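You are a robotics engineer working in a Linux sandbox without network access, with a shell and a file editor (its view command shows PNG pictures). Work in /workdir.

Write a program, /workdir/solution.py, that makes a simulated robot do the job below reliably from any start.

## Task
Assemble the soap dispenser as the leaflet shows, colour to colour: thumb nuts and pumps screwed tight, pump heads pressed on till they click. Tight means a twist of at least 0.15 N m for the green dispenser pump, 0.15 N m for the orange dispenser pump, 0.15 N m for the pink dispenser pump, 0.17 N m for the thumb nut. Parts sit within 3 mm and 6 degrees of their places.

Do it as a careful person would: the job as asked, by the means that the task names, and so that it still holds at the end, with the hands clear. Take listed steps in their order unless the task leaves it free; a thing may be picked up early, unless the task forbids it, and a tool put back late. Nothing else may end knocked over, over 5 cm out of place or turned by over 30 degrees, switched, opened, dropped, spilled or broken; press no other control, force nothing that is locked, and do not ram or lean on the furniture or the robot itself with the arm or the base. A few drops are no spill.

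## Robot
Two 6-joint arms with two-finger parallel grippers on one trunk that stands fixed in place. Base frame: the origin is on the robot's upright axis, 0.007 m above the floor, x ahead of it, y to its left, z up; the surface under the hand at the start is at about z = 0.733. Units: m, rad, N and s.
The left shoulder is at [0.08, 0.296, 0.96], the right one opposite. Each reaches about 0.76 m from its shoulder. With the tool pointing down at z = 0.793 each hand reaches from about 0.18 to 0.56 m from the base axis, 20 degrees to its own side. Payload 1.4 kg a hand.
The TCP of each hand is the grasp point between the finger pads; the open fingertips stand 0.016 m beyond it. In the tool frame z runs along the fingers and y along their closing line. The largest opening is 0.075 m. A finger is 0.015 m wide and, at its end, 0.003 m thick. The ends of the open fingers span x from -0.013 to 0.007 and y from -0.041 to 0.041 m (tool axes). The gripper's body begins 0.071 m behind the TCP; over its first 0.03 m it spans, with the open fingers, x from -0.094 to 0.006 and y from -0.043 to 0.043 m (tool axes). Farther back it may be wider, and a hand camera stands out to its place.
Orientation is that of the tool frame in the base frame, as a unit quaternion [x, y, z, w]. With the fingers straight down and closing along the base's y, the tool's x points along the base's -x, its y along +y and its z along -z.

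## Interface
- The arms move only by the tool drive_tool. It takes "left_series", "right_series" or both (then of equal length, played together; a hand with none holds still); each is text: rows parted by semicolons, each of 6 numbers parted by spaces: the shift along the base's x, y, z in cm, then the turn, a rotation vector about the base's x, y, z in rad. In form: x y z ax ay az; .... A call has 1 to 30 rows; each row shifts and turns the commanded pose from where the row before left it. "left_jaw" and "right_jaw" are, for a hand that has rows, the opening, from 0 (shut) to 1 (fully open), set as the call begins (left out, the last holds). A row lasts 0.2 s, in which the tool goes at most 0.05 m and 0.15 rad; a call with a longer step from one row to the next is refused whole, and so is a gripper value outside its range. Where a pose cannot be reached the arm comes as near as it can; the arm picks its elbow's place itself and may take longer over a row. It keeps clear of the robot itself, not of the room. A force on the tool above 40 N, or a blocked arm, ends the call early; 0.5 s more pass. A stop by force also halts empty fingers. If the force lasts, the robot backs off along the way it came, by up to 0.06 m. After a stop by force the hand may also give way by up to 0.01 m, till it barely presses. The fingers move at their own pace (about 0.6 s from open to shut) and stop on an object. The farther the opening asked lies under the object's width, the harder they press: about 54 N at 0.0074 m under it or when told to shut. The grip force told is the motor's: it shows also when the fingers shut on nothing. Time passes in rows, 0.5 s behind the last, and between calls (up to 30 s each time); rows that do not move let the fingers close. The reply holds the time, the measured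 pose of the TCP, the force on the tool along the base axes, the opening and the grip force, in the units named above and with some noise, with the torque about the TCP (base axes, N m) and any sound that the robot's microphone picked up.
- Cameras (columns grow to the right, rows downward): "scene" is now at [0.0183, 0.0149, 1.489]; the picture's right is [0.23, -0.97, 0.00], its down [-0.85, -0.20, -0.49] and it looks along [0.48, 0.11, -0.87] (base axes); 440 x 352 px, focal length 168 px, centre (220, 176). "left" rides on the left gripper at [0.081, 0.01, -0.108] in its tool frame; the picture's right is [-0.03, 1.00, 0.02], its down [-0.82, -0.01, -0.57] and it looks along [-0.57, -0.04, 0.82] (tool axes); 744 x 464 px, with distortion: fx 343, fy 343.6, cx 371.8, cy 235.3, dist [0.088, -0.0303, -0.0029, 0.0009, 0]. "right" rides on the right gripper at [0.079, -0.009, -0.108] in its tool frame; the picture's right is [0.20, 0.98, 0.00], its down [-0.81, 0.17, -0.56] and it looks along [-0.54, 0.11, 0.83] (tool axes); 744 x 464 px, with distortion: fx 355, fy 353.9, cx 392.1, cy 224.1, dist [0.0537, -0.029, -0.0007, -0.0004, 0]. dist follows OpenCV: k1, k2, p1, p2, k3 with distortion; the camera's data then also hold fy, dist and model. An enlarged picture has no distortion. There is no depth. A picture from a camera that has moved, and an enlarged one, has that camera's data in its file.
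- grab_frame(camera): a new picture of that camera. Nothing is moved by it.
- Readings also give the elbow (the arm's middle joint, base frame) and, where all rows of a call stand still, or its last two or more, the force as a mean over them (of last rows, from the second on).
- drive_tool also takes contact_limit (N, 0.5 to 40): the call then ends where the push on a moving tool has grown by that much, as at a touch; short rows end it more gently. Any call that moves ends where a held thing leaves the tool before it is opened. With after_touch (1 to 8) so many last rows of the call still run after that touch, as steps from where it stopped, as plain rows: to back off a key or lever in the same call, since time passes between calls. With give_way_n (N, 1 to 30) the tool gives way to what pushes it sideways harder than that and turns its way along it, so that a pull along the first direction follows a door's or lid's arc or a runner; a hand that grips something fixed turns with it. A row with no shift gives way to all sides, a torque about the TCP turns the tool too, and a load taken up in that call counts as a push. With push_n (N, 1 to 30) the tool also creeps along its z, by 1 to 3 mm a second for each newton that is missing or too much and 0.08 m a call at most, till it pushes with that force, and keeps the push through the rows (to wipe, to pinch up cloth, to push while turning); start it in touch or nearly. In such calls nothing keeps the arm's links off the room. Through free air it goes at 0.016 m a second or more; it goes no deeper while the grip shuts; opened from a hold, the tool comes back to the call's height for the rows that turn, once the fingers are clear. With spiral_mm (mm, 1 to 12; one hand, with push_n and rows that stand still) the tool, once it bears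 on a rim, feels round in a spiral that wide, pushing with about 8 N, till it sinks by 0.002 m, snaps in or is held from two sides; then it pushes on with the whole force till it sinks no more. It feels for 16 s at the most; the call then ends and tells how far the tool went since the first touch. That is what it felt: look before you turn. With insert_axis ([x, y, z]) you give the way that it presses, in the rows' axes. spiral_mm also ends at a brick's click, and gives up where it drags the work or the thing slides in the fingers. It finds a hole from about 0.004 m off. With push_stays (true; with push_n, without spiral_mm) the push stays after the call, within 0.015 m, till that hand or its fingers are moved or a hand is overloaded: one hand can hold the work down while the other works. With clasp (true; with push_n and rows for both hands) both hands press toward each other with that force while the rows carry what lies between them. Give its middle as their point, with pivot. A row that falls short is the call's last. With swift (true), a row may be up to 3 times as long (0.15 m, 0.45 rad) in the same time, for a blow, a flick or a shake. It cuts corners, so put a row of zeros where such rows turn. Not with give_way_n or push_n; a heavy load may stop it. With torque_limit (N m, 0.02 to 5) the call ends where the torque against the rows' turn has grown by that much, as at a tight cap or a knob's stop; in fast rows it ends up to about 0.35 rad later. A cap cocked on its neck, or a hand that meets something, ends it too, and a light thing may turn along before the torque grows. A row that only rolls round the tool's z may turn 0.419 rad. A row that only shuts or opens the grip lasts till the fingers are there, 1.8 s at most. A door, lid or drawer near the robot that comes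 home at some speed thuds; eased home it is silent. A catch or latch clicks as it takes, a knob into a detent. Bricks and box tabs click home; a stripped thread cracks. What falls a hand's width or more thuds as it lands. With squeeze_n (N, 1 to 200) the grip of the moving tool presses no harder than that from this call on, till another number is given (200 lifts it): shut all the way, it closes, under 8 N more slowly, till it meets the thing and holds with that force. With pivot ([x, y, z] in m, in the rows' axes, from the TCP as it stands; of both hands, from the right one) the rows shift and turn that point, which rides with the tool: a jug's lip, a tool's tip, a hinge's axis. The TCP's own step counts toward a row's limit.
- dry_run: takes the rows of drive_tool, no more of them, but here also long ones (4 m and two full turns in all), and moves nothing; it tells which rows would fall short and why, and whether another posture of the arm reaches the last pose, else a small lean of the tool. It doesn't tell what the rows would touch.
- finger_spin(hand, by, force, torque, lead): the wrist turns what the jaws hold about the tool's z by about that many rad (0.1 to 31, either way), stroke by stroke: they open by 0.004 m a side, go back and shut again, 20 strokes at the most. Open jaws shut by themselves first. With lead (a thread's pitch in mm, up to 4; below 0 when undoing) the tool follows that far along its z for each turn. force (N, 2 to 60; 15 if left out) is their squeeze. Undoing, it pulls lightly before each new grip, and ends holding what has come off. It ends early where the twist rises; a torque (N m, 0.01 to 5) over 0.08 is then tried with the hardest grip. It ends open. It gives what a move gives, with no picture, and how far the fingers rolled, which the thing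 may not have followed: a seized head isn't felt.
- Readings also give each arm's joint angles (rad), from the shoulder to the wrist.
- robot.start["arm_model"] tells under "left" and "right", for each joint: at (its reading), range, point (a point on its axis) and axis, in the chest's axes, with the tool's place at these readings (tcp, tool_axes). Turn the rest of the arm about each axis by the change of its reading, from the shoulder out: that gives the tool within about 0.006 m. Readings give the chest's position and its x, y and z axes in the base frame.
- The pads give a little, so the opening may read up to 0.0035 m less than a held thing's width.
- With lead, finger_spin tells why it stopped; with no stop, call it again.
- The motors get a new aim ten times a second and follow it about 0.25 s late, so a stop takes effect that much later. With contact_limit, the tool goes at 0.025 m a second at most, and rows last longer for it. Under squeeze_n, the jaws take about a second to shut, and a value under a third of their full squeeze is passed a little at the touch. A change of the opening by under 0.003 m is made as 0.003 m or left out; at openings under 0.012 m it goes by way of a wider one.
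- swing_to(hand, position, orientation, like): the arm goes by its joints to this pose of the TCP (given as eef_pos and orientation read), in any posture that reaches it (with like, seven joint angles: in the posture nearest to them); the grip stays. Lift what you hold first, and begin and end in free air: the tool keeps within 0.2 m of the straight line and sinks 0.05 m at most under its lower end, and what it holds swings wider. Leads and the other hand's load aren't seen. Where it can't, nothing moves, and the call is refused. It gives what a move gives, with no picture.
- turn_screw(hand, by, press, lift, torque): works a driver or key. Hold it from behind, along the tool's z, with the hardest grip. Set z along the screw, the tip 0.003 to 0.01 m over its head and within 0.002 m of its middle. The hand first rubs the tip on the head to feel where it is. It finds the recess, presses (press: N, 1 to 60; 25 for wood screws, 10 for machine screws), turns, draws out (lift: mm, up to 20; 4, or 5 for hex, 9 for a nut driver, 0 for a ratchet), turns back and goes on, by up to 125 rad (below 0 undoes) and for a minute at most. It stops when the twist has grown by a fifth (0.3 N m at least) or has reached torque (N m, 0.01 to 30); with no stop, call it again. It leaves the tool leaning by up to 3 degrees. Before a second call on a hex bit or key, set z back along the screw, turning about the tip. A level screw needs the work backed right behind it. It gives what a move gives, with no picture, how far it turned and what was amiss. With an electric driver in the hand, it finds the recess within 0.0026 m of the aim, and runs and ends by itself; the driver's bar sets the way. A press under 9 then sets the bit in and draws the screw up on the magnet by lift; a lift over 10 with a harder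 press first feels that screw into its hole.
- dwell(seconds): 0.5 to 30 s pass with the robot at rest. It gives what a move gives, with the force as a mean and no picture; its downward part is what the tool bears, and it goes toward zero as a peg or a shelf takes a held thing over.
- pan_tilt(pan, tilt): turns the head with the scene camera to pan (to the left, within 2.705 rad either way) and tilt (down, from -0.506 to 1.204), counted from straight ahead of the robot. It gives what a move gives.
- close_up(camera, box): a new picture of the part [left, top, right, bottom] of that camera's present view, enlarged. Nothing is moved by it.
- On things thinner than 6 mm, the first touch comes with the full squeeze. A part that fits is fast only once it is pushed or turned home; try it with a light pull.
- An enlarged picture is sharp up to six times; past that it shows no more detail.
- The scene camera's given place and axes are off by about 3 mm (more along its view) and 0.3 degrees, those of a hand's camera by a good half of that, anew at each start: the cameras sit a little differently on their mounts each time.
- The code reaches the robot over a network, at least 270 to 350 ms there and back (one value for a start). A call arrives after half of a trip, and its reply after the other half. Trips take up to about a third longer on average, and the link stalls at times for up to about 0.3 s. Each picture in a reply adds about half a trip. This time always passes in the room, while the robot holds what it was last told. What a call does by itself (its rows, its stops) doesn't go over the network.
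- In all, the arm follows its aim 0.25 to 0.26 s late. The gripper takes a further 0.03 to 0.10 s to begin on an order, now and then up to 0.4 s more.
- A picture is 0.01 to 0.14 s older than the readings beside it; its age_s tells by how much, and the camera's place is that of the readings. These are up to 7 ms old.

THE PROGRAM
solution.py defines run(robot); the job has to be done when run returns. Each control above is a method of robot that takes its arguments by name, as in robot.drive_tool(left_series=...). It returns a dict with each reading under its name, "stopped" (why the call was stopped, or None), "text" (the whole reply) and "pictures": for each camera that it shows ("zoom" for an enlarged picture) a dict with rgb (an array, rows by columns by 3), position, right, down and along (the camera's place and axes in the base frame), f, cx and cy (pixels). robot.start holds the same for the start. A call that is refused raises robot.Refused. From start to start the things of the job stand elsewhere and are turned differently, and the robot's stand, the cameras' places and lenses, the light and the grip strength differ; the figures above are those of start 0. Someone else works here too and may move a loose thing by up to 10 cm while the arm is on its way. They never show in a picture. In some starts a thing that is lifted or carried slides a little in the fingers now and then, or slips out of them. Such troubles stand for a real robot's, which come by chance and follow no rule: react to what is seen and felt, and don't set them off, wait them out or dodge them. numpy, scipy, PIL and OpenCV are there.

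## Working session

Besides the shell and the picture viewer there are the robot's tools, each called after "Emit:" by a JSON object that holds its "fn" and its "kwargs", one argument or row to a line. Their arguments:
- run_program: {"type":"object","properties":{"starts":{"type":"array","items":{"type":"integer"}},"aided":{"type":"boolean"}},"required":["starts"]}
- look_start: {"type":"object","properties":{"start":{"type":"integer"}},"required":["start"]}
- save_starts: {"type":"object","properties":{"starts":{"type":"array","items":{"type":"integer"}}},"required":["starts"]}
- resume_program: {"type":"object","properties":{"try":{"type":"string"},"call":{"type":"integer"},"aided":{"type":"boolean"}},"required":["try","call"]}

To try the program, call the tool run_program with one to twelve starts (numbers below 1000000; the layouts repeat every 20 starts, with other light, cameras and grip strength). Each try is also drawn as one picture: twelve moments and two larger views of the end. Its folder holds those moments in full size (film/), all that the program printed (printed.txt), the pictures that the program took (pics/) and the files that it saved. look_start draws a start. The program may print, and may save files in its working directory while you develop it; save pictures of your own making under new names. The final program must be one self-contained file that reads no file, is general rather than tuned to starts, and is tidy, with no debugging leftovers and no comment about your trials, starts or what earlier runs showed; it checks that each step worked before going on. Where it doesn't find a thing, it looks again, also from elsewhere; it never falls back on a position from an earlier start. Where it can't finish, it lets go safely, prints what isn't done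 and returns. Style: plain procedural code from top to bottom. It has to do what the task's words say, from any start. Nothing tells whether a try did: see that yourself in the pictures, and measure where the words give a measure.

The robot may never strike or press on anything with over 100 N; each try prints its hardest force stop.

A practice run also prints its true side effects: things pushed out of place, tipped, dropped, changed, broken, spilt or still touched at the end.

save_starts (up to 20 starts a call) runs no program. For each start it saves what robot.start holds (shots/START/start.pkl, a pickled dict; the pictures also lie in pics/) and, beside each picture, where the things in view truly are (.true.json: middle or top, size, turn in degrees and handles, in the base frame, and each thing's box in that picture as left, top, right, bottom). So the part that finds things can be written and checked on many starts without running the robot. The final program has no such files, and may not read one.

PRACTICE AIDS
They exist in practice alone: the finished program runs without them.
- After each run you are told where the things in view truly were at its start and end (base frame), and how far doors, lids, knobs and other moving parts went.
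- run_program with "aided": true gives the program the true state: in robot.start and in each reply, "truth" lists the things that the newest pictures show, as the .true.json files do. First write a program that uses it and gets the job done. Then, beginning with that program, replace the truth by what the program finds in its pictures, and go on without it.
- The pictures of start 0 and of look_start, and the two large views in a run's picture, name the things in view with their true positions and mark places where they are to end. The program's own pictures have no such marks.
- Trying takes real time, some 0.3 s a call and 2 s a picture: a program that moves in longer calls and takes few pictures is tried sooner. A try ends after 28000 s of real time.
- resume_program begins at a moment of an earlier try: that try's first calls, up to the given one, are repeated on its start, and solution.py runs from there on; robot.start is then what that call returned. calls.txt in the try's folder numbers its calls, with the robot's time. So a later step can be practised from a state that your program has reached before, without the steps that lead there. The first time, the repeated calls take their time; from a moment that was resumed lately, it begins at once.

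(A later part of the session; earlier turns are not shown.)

```bash
cd /workdir; wc -l src/*.py exp/dev1.py; ls runs | tail -20
```

```text
   141 src/a_kin.py
   132 src/b_model.py
   263 src/c_vis.py
   508 src/d_arm.py
   258 src/e_plan.py
   475 src/f_find.py
   164 src/g_hand.py
   301 src/h_job.py
    75 exp/dev1.py
  2317 total
017_start34
017_start35
017_start37
017_start38
017_start39
018_start0
018_start11
018_start12
019_start101
019_start102
019_start105
019_start109
019_start111
019_start112
019_start114
019_start118
020_start103
020_start107
020_start112
020_start116
```

```bash
cd /workdir; cat src/e_plan.py
```

```text
# ---------------------------------------------------------------- choosing grasps

HEADINGS = np.arange(24) * np.pi / 12
ALL_ROUND, LENGTHWISE, CROSSWISE = slice(None), slice(0, None, 12), slice(6, None, 12)
# Where a part can be gripped: width, x, lowest and highest z (mm), the headings that fit, and a handicap.
GRIP_ZONES = {"bottle": [(20.1, 0, 82, 99, ALL_ROUND, 0), (38.6, 0, 52, 74, LENGTHWISE, 0.6), (46, 0, 52, 74, CROSSWISE, 0.6),
                         (38.6, 0, 16, 38, LENGTHWISE, 0.9), (46, 0, 16, 38, CROSSWISE, 0.9)],
              "bar": [(34, x, -0.5, 8.4, LENGTHWISE, abs(x) / 50) for x in (-101, -36, -31, 31, 36, 101)],
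              "nut": [(23.8, 0, 0.5, 13, ALL_ROUND, 0)],
              "pump": [(30, 0, 0.5, 14.5, ALL_ROUND, 0), (8, 0, 23, 33, ALL_ROUND, 2.5)],
              "head": [(22, 0, 0.5, 18.5, ALL_ROUND, 0), (22, 0, 0.5, 10, ALL_ROUND, 0.2)]}
TILT_THAT_RIGHTS_ITSELF = {"nut": 0.55, "head": 0.36}
JAW_ROOM, LIFT, REGRASP = 0.016, 0.035, 2.5
GRASPS = {}


def blade_depth(points):
    """How far points in the tool frame lie inside a finger's outline, seen along the closing line."""
    x, z = points[..., 0], points[..., 2]
    return np.minimum(np.minimum(0.0065 - x, 0.016 - z), 0.74 * (x + 0.004) + 0.67 * (0.016 - z))


def grasp_poses(x, z, heading, slant, lean, across, along):
    """Tool poses in a part's frame that have the place (x, 0, z) at (across, 0, along) between the pads; lengths in mm."""
    x, z, heading, slant, lean, across, along = np.broadcast_arrays(x, z, heading, slant, lean, across, along)
    G = np.tile(np.eye(4), (len(x), 1, 1))
    G[:, :3, :3] = Rotation.from_euler("ZXY", np.c_[heading, slant, np.pi - lean]).as_matrix()
    G[:, :3, 3] = kit(np.c_[x, 0 * x, z]) - (G[:, :3, 0] * across[:, None] + G[:, :3, 2] * along[:, None]) / 1000
    return G


def grasp_fit(part, zone, G):
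    """The length (mm) over which the pads touch the zone, and the gap between the hand and the rest of the part."""
    width, x, low, high = zone[:4]
    line, points = ((p - G[:, None, :3, 3]) @ G[:, :3, :3] for p in (kit(np.linspace([x, 0, low], [x, 0, high], 20)), part["outline"]))
    snag = np.where(np.abs(points[..., 1]) > kit(width / 2 + 0.5), blade_depth(points), -1).max(1)
    return np.clip(blade_depth(line) / 0.004, 0, 1).mean(1) * (high - low), np.minimum(-snag, points[..., 2].min(1) + 0.047)


def grasp_table(part):
    """Tool poses in the part's frame by (style, heading), with each one's cost and each style's width."""
    if part["kind"] not in GRASPS:
        poses, costs, widths = [], [], []
        for zone in GRIP_ZONES[part["kind"]]:
            width, x, low, high, headings, handicap = zone
            for lean, across, along in itertools.product(np.radians(range(-180, 180, 10)), (-7, -3, 1, 5), (1, 5, 8, 11)):
                G = grasp_poses(x, (low + high) / 2, HEADINGS, 0, lean, across, along)
                touch, gap_left = grasp_fit(part, zone, G[headings])
                if touch[0] > 4 and gap_left.max() > 0.0015:
                    cost = np.full(24, np.inf)
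                    cost[headings] = np.where(gap_left > 0.0015, 2 * np.maximum(1 - gap_left / 0.004, 0), np.inf)
                    poses.append(G)
                    costs.append(cost + handicap + (6 / touch[0]) ** 2)
                    widths.append(kit(width))
        GRASPS[part["kind"]] = np.array(poses), np.array(costs, np.float32), np.array(widths)
    return GRASPS[part["kind"]]


def hovering(T):
    return shifted(T @ pose([0, 0, -0.032]), 0.02 * UP)


def reach_costs(hand, T, opening, lift, things):
    """How awkward it is to bring the open hand to each pose and lift it from there; infinite where it can't be done."""
    room, clear = np.full(len(T), 0.3), np.full(len(T), 0.005)
    at = np.flatnonzero((T[:, 2, 2] < -0.15) & (np.abs(T[:, 2, 1]) < 0.4))
    for poses, jaw, leeway in ((T, opening, 0), (shifted(T, lift * UP), opening - JAW_ROOM, 0.02), (hovering(T), opening, 0.02)):
        q, more = solve(hand, poses[at])
        room[at] = np.minimum(room[at], more + leeway)
        q, at = q[room[at] > 0.02], at[room[at] > 0.02]
        points, radii = arm_balls(hand, q, jaw)
        gaps = distances(things, points, radii + 0.002 * (radii > 0.0069), 0.005)
        clear[at] = np.min([clear[at], gaps, trunk_room(hand, q)], 0)
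        at = at[clear[at] > 0.0008]
    cost = np.full(len(T), np.inf, np.float32)
    cost[at] = (2 * (1 - room / 0.3) ** 2 + 2.5 * (1 - clear / 0.005) ** 2 + 0.6 * (1 + T[:, 2, 2]) + 6 * T[:, 2, 1] ** 2)[at]
    return cost


def view_blocked(eyes, place, part):
    """How much (0 to 1) things other than the part stand between camera places and a place."""
    sight = np.linspace(place, eyes, 20, axis=1)[:, 2:]
    return np.clip(1 - distances(obstacles(part), sight, 0.0, 0.01) / 0.01, 0, 1)


def rights_itself(part):
    return part["kind"] in TILT_THAT_RIGHTS_ITSELF and part["T"][2, 2] < 0.9


def set_down(part, P, G):
    """Tool poses that lay the part at P with grasps G, tilting it a little where that spares the hand a steep lean."""
    T = P @ G
    lean = np.arctan2(-T[:, 2, 0], -T[:, 2, 2])
    most = TILT_THAT_RIGHTS_ITSELF.get(part["kind"], 0) * (1 if abs(P[2, 2]) > 0.5 else 0.6)
    R = Rotation.from_rotvec(T[:, :3, 1] * np.clip(lean - np.clip(lean, -0.35, 0.65), -most, most)[:, None]).as_matrix()
    outline = part["outline"] @ P[:3, :3].T
    T[:, :3, 3] -= P[:3, 3]
    T[:, :3] = R @ T[:, :3]
    return shifted(T, P[:3, 3] + UP * (outline[:, 2].min() - (R[:, 2] @ outline.T).min(1))[:, None])


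def placement_costs(part, P, lift, laying=False):
    """Reach costs by (hand, style, heading) with the part at P."""
    G, own, widths = grasp_table(part)
    costs, things = np.full((2,) + own.shape, np.inf, np.float32), obstacles(part)
    for width in np.unique(widths):
        chosen = (widths == width)[:, None] & (np.isfinite(own) | (abs(P[2, 2]) > 0.99)) & ((P @ G)[..., 2, 2] < 0.1)
        if chosen.any():
            T = set_down(part, P, G[chosen]) if laying else P @ G[chosen]
            for h, hand in enumerate(HANDS):
                costs[h][chosen] = reach_costs(hand, T, width + JAW_ROOM, lift, things)
    return costs


def free_spots(part, poses):
    """A few places on the board, spread over the reach of both arms, with room for the part in each of the poses."""
    grid = kit([[x, y, 0] for x in range(-255, 180, 12) for y in range(-175, 70, 12)])
    raised = [dict(t, shape=t["shape"][apply(t["T"], t["shape"][:, 2:5])[:, 2] > -0.006]) for t in obstacles(part)]
    balls = part_balls(part)
    points = np.concatenate([apply(P, balls[:, :3]) for P in poses])
    clear = distances(raised, grid[:, None] + points, np.tile(balls[:, 3], len(poses)))
    spots = []
    for wish in kit([[-215, -110], [-215, 20], [-150, -150], [-35, -115], [35, -125], [145, -150]]):
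        best = np.argmax(np.where(clear > 0.007, 2.5 * clear - np.linalg.norm(grid[:, :2] - wish, axis=1), -9))
        if clear[best] > 0.007 and all(np.linalg.norm(grid[best] - s) > 0.03 for s in spots):
            spots.append(grid[best])
    return spots


def lift_from(part, P):
    """How far a part has to rise to come free."""
    return float(kit(44)) + 0.012 if part["kind"] == "pump" and P[2, 2] > 0.8 else LIFT


def stopovers(part):
    """Poses at which the part can be set down for another grasp, with the costs of putting and of taking it."""
    places = []
    for P in [P for P in resting_poses(part) if P[2, 2] > max(part["T"][2, 2] - 0.6, -0.5) and part["kind"] != "bar"]:
        turned = [spin(a) @ P for a in HEADINGS[::2]]
        for poses in [turned] if P[2, 2] > 0.99 else [[Q] for Q in turned]:
            places += [shifted(poses[0], spot) for spot in free_spots(part, poses)]
    if part["kind"] == "pump":
        taken = [middle_of(p) for p in bodies()[1:] if p is not part]
        places += [P for P in rack_seats() if np.linalg.norm(taken - P[:3, 3], axis=1).min() > 0.035]
    if part["kind"] == "bar":
        places += [pose(kit([0, -95, 11.7])) @ spin(a) for a in (0, np.pi)]
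    found = []
    for P in places:
        take = placement_costs(part, P, lift_from(part, P))
        put = placement_costs(part, P, LIFT, True) if rights_itself(part) else take
        for turn in range(24 if P[2, 2] > 0.99 and part["kind"] != "bar" else 1):
            found.append((P @ spin(HEADINGS[turn]), np.roll(put, -turn, -1), np.roll(take, -turn, -1)))
    return found


def taking_costs(part):
    """The costs, by (hand, style, heading), of taking the part from where it lies."""
    G, own, _ = grasp_table(part)
    first = placement_costs(part, part["T"], lift_from(part, part["T"])) + own
    for costs, hand in zip(first, HANDS):
        able = np.isfinite(costs)
        costs[able] += 3 * view_blocked((hovering(part["T"] @ G[able]) @ ARM[hand]["mount"])[:, :3, 3], middle_of(part), part)
    return first


def stretch_for(part, hand, seed):
    """Breed a grasp that just reaches an awkward part, maybe closing aslant.

    Returns its least gap, its pose, and its pose once the pads have set the part straight."""
    zone, rng, things = GRIP_ZONES[part["kind"]][0], np.random.default_rng(seed), obstacles(part)
    width, x, low, high, headings, _ = zone
    limits = np.array([[low + 3.5, -4, -0.4, -4, -8, 0], [high - 2, 4, 0.4, 4, 5, 12]])
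    genes = rng.uniform(*limits, (30000, 6))
    for generation in range(12):
        if headings != ALL_ROUND:
            genes[:, 1] = np.round(genes[:, 1] / np.pi) * np.pi
        T = part["T"] @ grasp_poses(x, *genes.T)
        hopeful = np.argsort(-np.minimum(np.minimum(solve(hand, T)[1], -0.3 - T[:, 2, 2]), -0.1), kind="stable")[:1200]
        genes, T = genes[hopeful], T[hopeful]
        held = grasp_poses(x, *(genes * [1, 1, 0, 1, 1, 1]).T)
        touch, gap_left = grasp_fit(part, zone, held)
        gaps = [(touch - 3.5) / 500, gap_left, 0.004 - 0.01 * np.abs(genes[:, 2])]
        for poses in (T, shifted(T, lift_from(part, part["T"]) * UP), hovering(T)):
            q, room = solve(hand, poses)
            gaps += [(room + 0.02) / 20, trunk_room(hand, q), distances(things, *arm_balls(hand, q, kit(width) + JAW_ROOM))]
        best = np.argsort(-np.min(gaps, 0))[:30]
        result = np.min(gaps, 0)[best[0]], inv(part["T"]) @ T[best[0]], held[best[0]]
        genes = np.repeat(genes[best], 30, 0) + rng.normal(size=(900, 6)) * [2, 0.15, 0.15, 0.1, 3, 3] * 0.8 ** generation
        genes = np.clip(genes, *limits)
    return result


def whims(whim, shape):
    """Random extra costs, which make a repeated attempt take another grasp."""
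    return whim * np.random.default_rng(int(whim * 1e3)).random(shape, np.float32)


def plan_move(part, first, rise, direct):
    """The next hand, grasp, width and place on the cheapest way to one of the seats, and whether it is a seat."""
    if not np.isfinite(first).any():
        return None
    G, own, widths = grasp_table(part)
    places, onward = [], []
    for seat in seats_of(part):
        put = placement_costs(part, seat, rise)
        for turn in range(0, 24, {"nut": 1, "pump": 1, "head": 24}.get(part["kind"], 12)):
            places.append(seat @ spin(HEADINGS[turn]))
            onward.append(placement_costs(part, places[-1], rise) if part["kind"] == "bar" else np.roll(put, -turn, -1))
    count, best = len(places), np.min(onward, 0)
    if not direct or (first + best).min() > min(first.min() + best.min() + REGRASP + 1.5, 99):
        between, at_once = stopovers(part), best
        for _ in range(4):
            left = [REGRASP + (take + own + best).min() for _, _, take in between]
            best = functools.reduce(np.minimum, (put + rest for (_, put, _), rest in zip(between, left)), at_once)
        places += [stop[0] for stop in between]
        onward = [put + (0 if direct else np.inf) for put in onward] + [put + rest for (_, put, _), rest in zip(between, left)]
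        best = functools.reduce(np.minimum, onward)
    choice = np.unravel_index((first + best).argmin(), best.shape)
    trace("plan", part["name"], first[choice], own[choice[1:]], best[choice])
    if not np.isfinite((first + best)[choice]):
        return None
    target = int(np.argmin([c[choice] for c in onward]))
    return HANDS[choice[0]], G[choice[1:]], widths[choice[1]], places[target], target < count


def choose_move(part, rise, whim, direct):
    first = taking_costs(part)
    move = plan_move(part, first + whims(whim, first.shape[1:]) + np.repeat(whims(whim, (2, 1, 8)), 3, 2), rise, direct)
    if move is not None:
        return move
    stretches = [stretch_for(part, hand, int(10 * whim)) for hand in HANDS]
    h = int(stretches[1][0] > stretches[0][0])
    gap_left, grasp, held = stretches[h]
    trace("stretch", HANDS[h], gap_left * 1000, np.degrees(gap(grasp, held)[3:]))
    require(gap_left > -0.001, "no hand gets at it")
    G, own, _ = grasp_table(part)
    unlike = np.linalg.norm((G - held)[..., :3, :] * [1, 1, 1, 30], axis=(2, 3))
    first[h] = np.where(unlike < unlike.min() + 0.1, 10 * unlike, np.inf)
    move = plan_move(part, first, rise, False)
    require(move is not None, "no grasp takes it to its seat")
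    return (move[0], grasp) + move[2:]


def plan_strokes(part, seat, rise, whim):
    """The hand, grasp, first heading and sweep that turn a part on its thread with the longest sure strokes."""
    G, own, widths = grasp_table(part)
    costs = placement_costs(part, pose(seat[:3, 3]), rise) + np.where(widths == widths[0], own[:, 0], np.inf)[:, None]
    costs += whims(whim, (2, len(own), 1)) + whims(whim, (2, 1, 1))
    best, worst = (np.inf,), costs
    for steps in range(1, 15):
        worst = np.maximum(worst, np.roll(costs, steps, -1))
        h, style, start = np.unravel_index(worst.argmin(), worst.shape)
        best = min(best, (worst.min() - 2.5 * np.log(steps), h, style, start, steps))
    if np.isfinite(best[0]):
        return HANDS[best[1]], G[best[2], best[3]], widths[0], HEADINGS[best[4]]
    return None
```

```bash
cd /workdir; cat src/h_job.py
```

```text
# ---------------------------------------------------------------- fitting parts

STEPS = ("bottle", "bar", "nut", "pump", "head")
RISES = {"bottle": 0.034, "bar": 0.032, "nut": 0.022, "pump": 0.066, "head": 0.024}
PITCHES = {"nut": 0.001, "pump": 0.003}
TIGHT = 0.17


def counterpart(part):
    below = {"pump": "bottle", "head": "pump"}.get(part["kind"])
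    return next((p for p in parts_of(below) if p["paint"] == part["paint"]), None)


def centred(part, seat):
    """The seat moved over the part's counterpart, which has some play in its pocket."""
    below = counterpart(part)
    return seat if below is None else shifted(seat, (below["T"] - seat)[:3, 3] * [1, 1, 0])


def seat_under(part):
    """The seat on which the part rests upright, turned as the part is if its shape allows that; or None."""
    for seat in seats_of(part):
        off = (part["T"] - seat)[:3, 3]
        if np.hypot(*off[:2]) < 0.0035 and -0.003 < off[2] < kit(DROPS[part["kind"]][1] + 2.5) and part["T"][2, 2] > 0.99:
            return seat @ spin(np.pi * (part["T"][0, 0] < 0 and part["kind"] != "head"))
    return None


def confirm_seated(robot, hand, part, seat):
    """Look at a part that has been left on its seat and return its height over it."""
    confirm(robot, hand, part, without_spin(part, spread([0.0007, 0.0007, 0.002], [0.5, 0.5, 2])))
    part["fitted"] = seat_under(part) is not None
    require(part["fitted"], "it doesn't sit on its seat")
    return part["T"][2, 3] - seat[2, 3]


def check_pair(robot, hand, seat):
    """Measure the held part and the counterpart under it; returns the seat as it then stands."""
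    part = ARM[hand]["held"]
    views, below = check_in_hand(robot, hand), counterpart(part)
    if below is not None:
        before = below["T"]
        below["T"] = shifted(below["T"], (seat - below["T"])[:3, 3] * [0.5, 0.5, 0])
        fit = align(views, bodies(), [index_of(below)], [below], middle_of(below), spread(0.0007, 0)[:, :2])
        trace("below", below, fit, gap(before, below["T"]))
    return centred(part, seat)


def round_about(attempt, step):
    """Level offsets that cover a widening patch."""
    return step * np.sqrt(attempt) * np.array([np.cos(2.4 * attempt), np.sin(2.4 * attempt), 0])


def lower_into(robot, hand, seat, rim, points):
    """Lower the held part till its points have passed a rim that high over its seat, trying round about where it catches."""
    part = ARM[hand]["held"]
    for attempt in range(10):
        slide(robot, hand, holding_at(hand, shifted(centred(part, seat), (rim + 0.007) * UP)), 0.004)
        P, aside = check_pair(robot, hand, seat), round_about(attempt, 0.0009)
        above, inside = (shifted(P, aside + (rim + height) * UP) for height in (0.005, -0.012))
        settle(robot, hand, holding_at(hand, above), points=apply(above, points), upright=0.2)
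        for shaken in (False, True):
            if shaken:
                shake(robot, hand, holding_at(hand, shifted(inside, -0.003 * UP)))
            else:
                slide(robot, hand, holding_at(hand, inside), 0.003)
            show(hand, part, P, "lower %d" % attempt)
            off = apply(part["T"], points) - apply(P, points)
            if off[:, 2].max() < rim - 0.005 and np.linalg.norm(off[:, :2], axis=1).max() < 0.0045:
                return True
    return False


def engage(robot, hand, seat):
    """Peck with the held part till it drops over the rim of its counterpart, leading each peck by the earlier misses."""
    part, lead = ARM[hand]["held"], np.zeros(3)
    rim, rest = kit(DROPS[part["kind"]])
    slide(robot, hand, holding_at(hand, shifted(centred(part, seat), (rim + 0.005) * UP)), 0.004)
    P = check_pair(robot, hand, seat)
    for attempt in range(9):
        target = shifted(P, round_about(max(attempt - 1, 0), 0.0007) + rim * UP)
        for _ in range(4):
            peck(robot, hand, holding_at(hand, shifted(target, lead)))
            off = gap(target, part["T"])[:3]
            show(hand, part, P, "peck %d %s" % (attempt, fm(lead[:2] * 1000)))
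            if off[2] < (rest - rim) / 2:
                break
            lead = np.clip(lead - off * [0.5, 0.5, 0], -0.004, 0.004)
        P = check_pair(robot, hand, seat)
        off = gap(P, part["T"])
        trace("engaged?", fg(off))
        if off[2] < (rim + rest) / 2 and np.hypot(*off[:2]) < 0.0025:
            return True
    return False


def press_home(robot, hand, seat, most):
    """Press the held head down harder and harder, unless it starts to slip aside; True once it has clicked."""
    part, q = ARM[hand]["held"], joints(hand)
    start = part["T"]
    for force in range(6, most + 1, 3):
        push(robot, hand, q + strain(hand, q, -force * UP), 2)
        show(hand, part, seat, "press %d" % force)
        clicked = "snap" in ARM[hand]["said"] or "click" in ARM[hand]["said"]
        if clicked or np.hypot(*gap(start, part["T"])[:2]) > 0.004 or np.linalg.norm(ARM[hand]["wrench"][:3]) > 32:
            break
    push(robot, hand, joints(hand), 5)
    if not clicked:
        check_in_hand(robot, hand)
    return clicked or seat_under(part) is not None and part["T"][2, 3] < seat[2, 3] + 0.003


def put_on_seat(robot, hand, seat):
    part = ARM[hand]["held"]
    kind, (rim, rest) = part["kind"], kit(DROPS[part["kind"]])
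    require(carry_over(robot, hand, seat, RISES[kind]), "it has slid too far in the fingers")
    if kind in ("bottle", "bar"):
        points = kit([[-POST_X, 0, 0], [POST_X, 0, 0]]) if kind == "bar" else np.zeros((1, 3))
        require(lower_into(robot, hand, seat, rim, points), "it doesn't go into its seat")
        for _ in range(3):
            slide(robot, hand, holding_at(hand, shifted(seat, -0.003 * UP)), 0.004)
            show(hand, part, seat, "down")
            if apply(part["T"], points)[:, 2].max() < seat[2, 3] + 0.002:
                break
            shake(robot, hand, holding_at(hand, shifted(seat, -0.003 * UP)))
    else:
        watch(robot, hand)
        require(kind != "pump" or lower_into(robot, hand, seat, kit(52), kit([[0, 0, -43]])), "its tube misses the neck")
        require(engage(robot, hand, seat), "it doesn't go onto its seat")
    if kind == "head":
        require(press_home(robot, hand, seat, 27) or engage(robot, hand, seat) and press_home(robot, hand, seat, 36),
                "it doesn't click")
        rest = 0
    part["T"] = part["last"] = shifted(centred(part, seat), rest * UP)
    let_go(robot, hand)
    confirm_seated(robot, hand, part, seat)


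def turn_by_strokes(robot, part, angle, whim):
    """Turn a part on its thread, clockwise for a negative angle. Returns its height, and whether it came up tight.

    Once a quick, light stroke meets resistance, two slow ones with the full grip have to be stopped as well."""
    seat = centred(part, seat_under(part))
    strokes = plan_strokes(part, seat, 0.012, whim)
    require(strokes is not None, "no hand can turn it")
    hand, G, width, sweep = strokes
    way, top = np.sign(angle), kit(DROPS[part["kind"]][1])
    G = spin(-sweep * (way > 0)) @ G
    require(park(robot, other_hand(hand)), "the other arm can't make way")
    set_jaw(robot, hand, width + JAW_ROOM)
    go_to(robot, hand, hovering(pose(part["T"][:3, 3]) @ G))
    height, axis = confirm_seated(robot, hand, part, seat), pose(seat[:3, 3])
    turned, stops, twist = 0, 0, 2 * TIGHT
    T = shifted(axis, np.clip(height, 0, top) * UP) @ G
    slide(robot, hand, T @ pose([0, 0, -0.022]))
    slide(robot, hand, T, 0.005)
    for _ in range(int(abs(angle) / sweep) + 12):
        require(settle(robot, hand, T, 0.0012 if stops else 0.0022, upright=1) < 0.005, "the hand doesn't get round it")
        grip(robot, hand, part, width, 200 if stops or way > 0 else 32)
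        start = tool(hand)
        if stops:
            swing(robot, hand, start, axis, -min(sweep, 0.6), step=0.04, torque_limit=twist)
        else:
            swing(robot, hand, start, axis, way * sweep, -2 * way, torque_limit=0.2 if way < 0 else 1.0)
        stopped, done = way < 0 and "torque" in ARM[hand]["stop"], (way * gap(start, tool(hand))[5] + 0.5) % (2 * np.pi) - 0.5
        twist = max(twist - 0.04 * (stops and not stopped), 1.3 * TIGHT)
        turned, stops = turned + done, stopped * (stops + 1)
        height = np.clip(height + way * PITCHES[part["kind"]] * done / (2 * np.pi), 0, top)
        trace("stroke", stops, np.degrees(done), np.degrees(turned), fg(gap(T, start)), fg(gap(swung(T, axis, way * done), tool(hand))), ROB.get("Mz"), truth_of(part))
        if stops == 3 or turned > abs(angle):
            break
        T = shifted(axis, height * UP) @ G
        set_jaw(robot, hand, width + JAW_ROOM)
        swing(robot, hand, swung(T, axis, way * done), axis, -way * done)
    part["T"] = shifted(seat, height * UP)
    let_go(robot, hand)
    return confirm_seated(robot, hand, part, seat), stops == 3


def screw_tight(robot, part, whim):
    thread = 2 * np.pi * kit(DROPS[part["kind"]][1]) / PITCHES[part["kind"]]
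    height, tight = turn_by_strokes(robot, part, -1.2 * thread - 8, whim)
    if tight and height > 0.0028:
        turn_by_strokes(robot, part, thread - 2 * np.pi * height / PITCHES[part["kind"]] + 5, whim)
        part["fitted"] = False
        raise RuntimeError("it jammed above its seat")
    require(tight, "it doesn't come up tight")


def move_on(robot, part, whim, direct=True):
    """Pick a part up and put it on its seat, or down on the way there for another grasp."""
    hand, G, width, place, is_seat = choose_move(part, RISES[part["kind"]], whim, direct)
    trace("do", part["name"], hand, is_seat, "lean", np.degrees(np.arctan2(-G[2, 0], -G[2, 2])), mine(dict(part, T=place)))
    tilting = rights_itself(part)
    pick_up(robot, hand, part, G, width)
    if is_seat:
        put_on_seat(robot, hand, place)
    else:
        put_down(robot, hand, place, tilting)


def is_home(part):
    """Whether a part rests where it belongs; a head has to be down on its pump as well."""
    seat = seat_under(part)
    if seat is None or part["kind"] in PITCHES:
        return seat is not None
    off = gap(seat, part["T"])
    return off[2] < 0.003 and (abs(off[5]) < 0.09 or part["kind"] == "head")


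def fit_part(robot, part, whim):
    for _ in range(6):
        if not part["fitted"]:
            require(locate(robot, part), "it isn't to be found")
            part["fitted"] = is_home(part)
        if not part["fitted"]:
            move_on(robot, part, whim)
    part["fitted"] = part["fitted"] and is_home(part)
    require(part["fitted"], "it hasn't reached its seat")
    if part["kind"] in PITCHES:
        screw_tight(robot, part, whim)
    seat = seat_under(part)
    part.update(T=pose([*part["T"][:2, 3], seat[2, 3]]) @ spin(rotvec(part["T"][:3, :3])[2]), done=True, landmark=True)


def fetch_early(robot, part, whim):
    """Bring a small part out to the front if the growing assembly would shut it in."""
    for looked in (False, True):
        if part["T"] is None or looked:
            require(locate(robot, part), "it isn't to be found")
        earlier = [dict(p, T=seat) for p in WORLD["parts"] if STEPS.index(p["kind"]) < STEPS.index(part["kind"])
                   for seat in seats_of(p)]
        loose = WORLD["parts"]
        now = taking_costs(part).min()
        WORLD["parts"] = earlier + [part]
        later = taking_costs(part).min()
        WORLD["parts"] = loose
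        trace("early", part["name"], now, later)
        if later < now + 3:
            return
    move_on(robot, part, whim, direct=False)


# ---------------------------------------------------------------- the job

def stand_back(robot):
    """Put back what the hands hold and take the arms out of the way."""
    for hand, arm in ARM.items():
        for attempt in range(3):
            try:
                if arm["held"] is not None and attempt < 2:
                    slide(robot, hand, shifted(tool(hand), RISES[arm["held"]["kind"]] * UP))
                    put_down(robot, hand, arm["held"]["origin"])
                elif arm["jaw"] < 0.001 or clearance(hand, joints(hand)[None], obstacles())[0] < 0.012:
                    let_go(robot, hand)
                if park(robot, hand):
                    break
                slide(robot, hand, shifted(tool(hand), 0.03 * UP))
            except (RuntimeError, robot.Refused) as trouble:
                print("Standing back:", trouble)
                trace("TROUBLE standing back", trouble)


def work_through(robot, parts, action, patience):
    """Do an action to each of the parts, the hindmost first, and come back to those that give trouble."""
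    troubles = {id(part): 0 for part in parts}
    while parts and min(troubles[id(p)] for p in parts) < patience:
        part = min(parts, key=lambda p: (troubles[id(p)] // 2, 1 if p["T"] is None else -p["T"][1, 3]))
        try:
            action(robot, part, 0.4 * max(troubles[id(part)] - 1, 0))
            parts = [p for p in parts if p is not part]
            save_state(action.__name__[:3] + "_" + part["name"].replace(" ", "_") + str(len(parts)))
        except (RuntimeError, robot.Refused) as trouble:
            print("Trouble with the %s: %s" % (part["name"], trouble))
            trace("TROUBLE", part["name"], trouble)
            troubles[id(part)] += 1
            stand_back(robot)
            survey(robot)
    return not parts


def run(robot):
    robot = Spy(robot); tie_truth(robot)
    wake(robot)
    try:
        get_bearings(robot)
        for hand in reversed(HANDS):
            park(robot, other_hand(hand))
            require(calibrate(robot, hand), "the %s hand can't make out the board" % hand)
        save_state("cal")
        work_through(robot, parts_of("nut") + parts_of("head"), fetch_early, 3)
        for kind in STEPS:
            require(work_through(robot, parts_of(kind), fit_part, 9), "not every %s could be fitted" % kind)
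    except (RuntimeError, robot.Refused) as trouble:
        print("Stopped:", trouble)
    stand_back(robot)
    undone = [p["name"] for p in WORLD["parts"] if not p["done"]] if WORLD["parts"] else ["everything"]
    print("Not done: " + ", ".join(undone) if undone else "The dispenser is assembled.")
    save_state("end")
```

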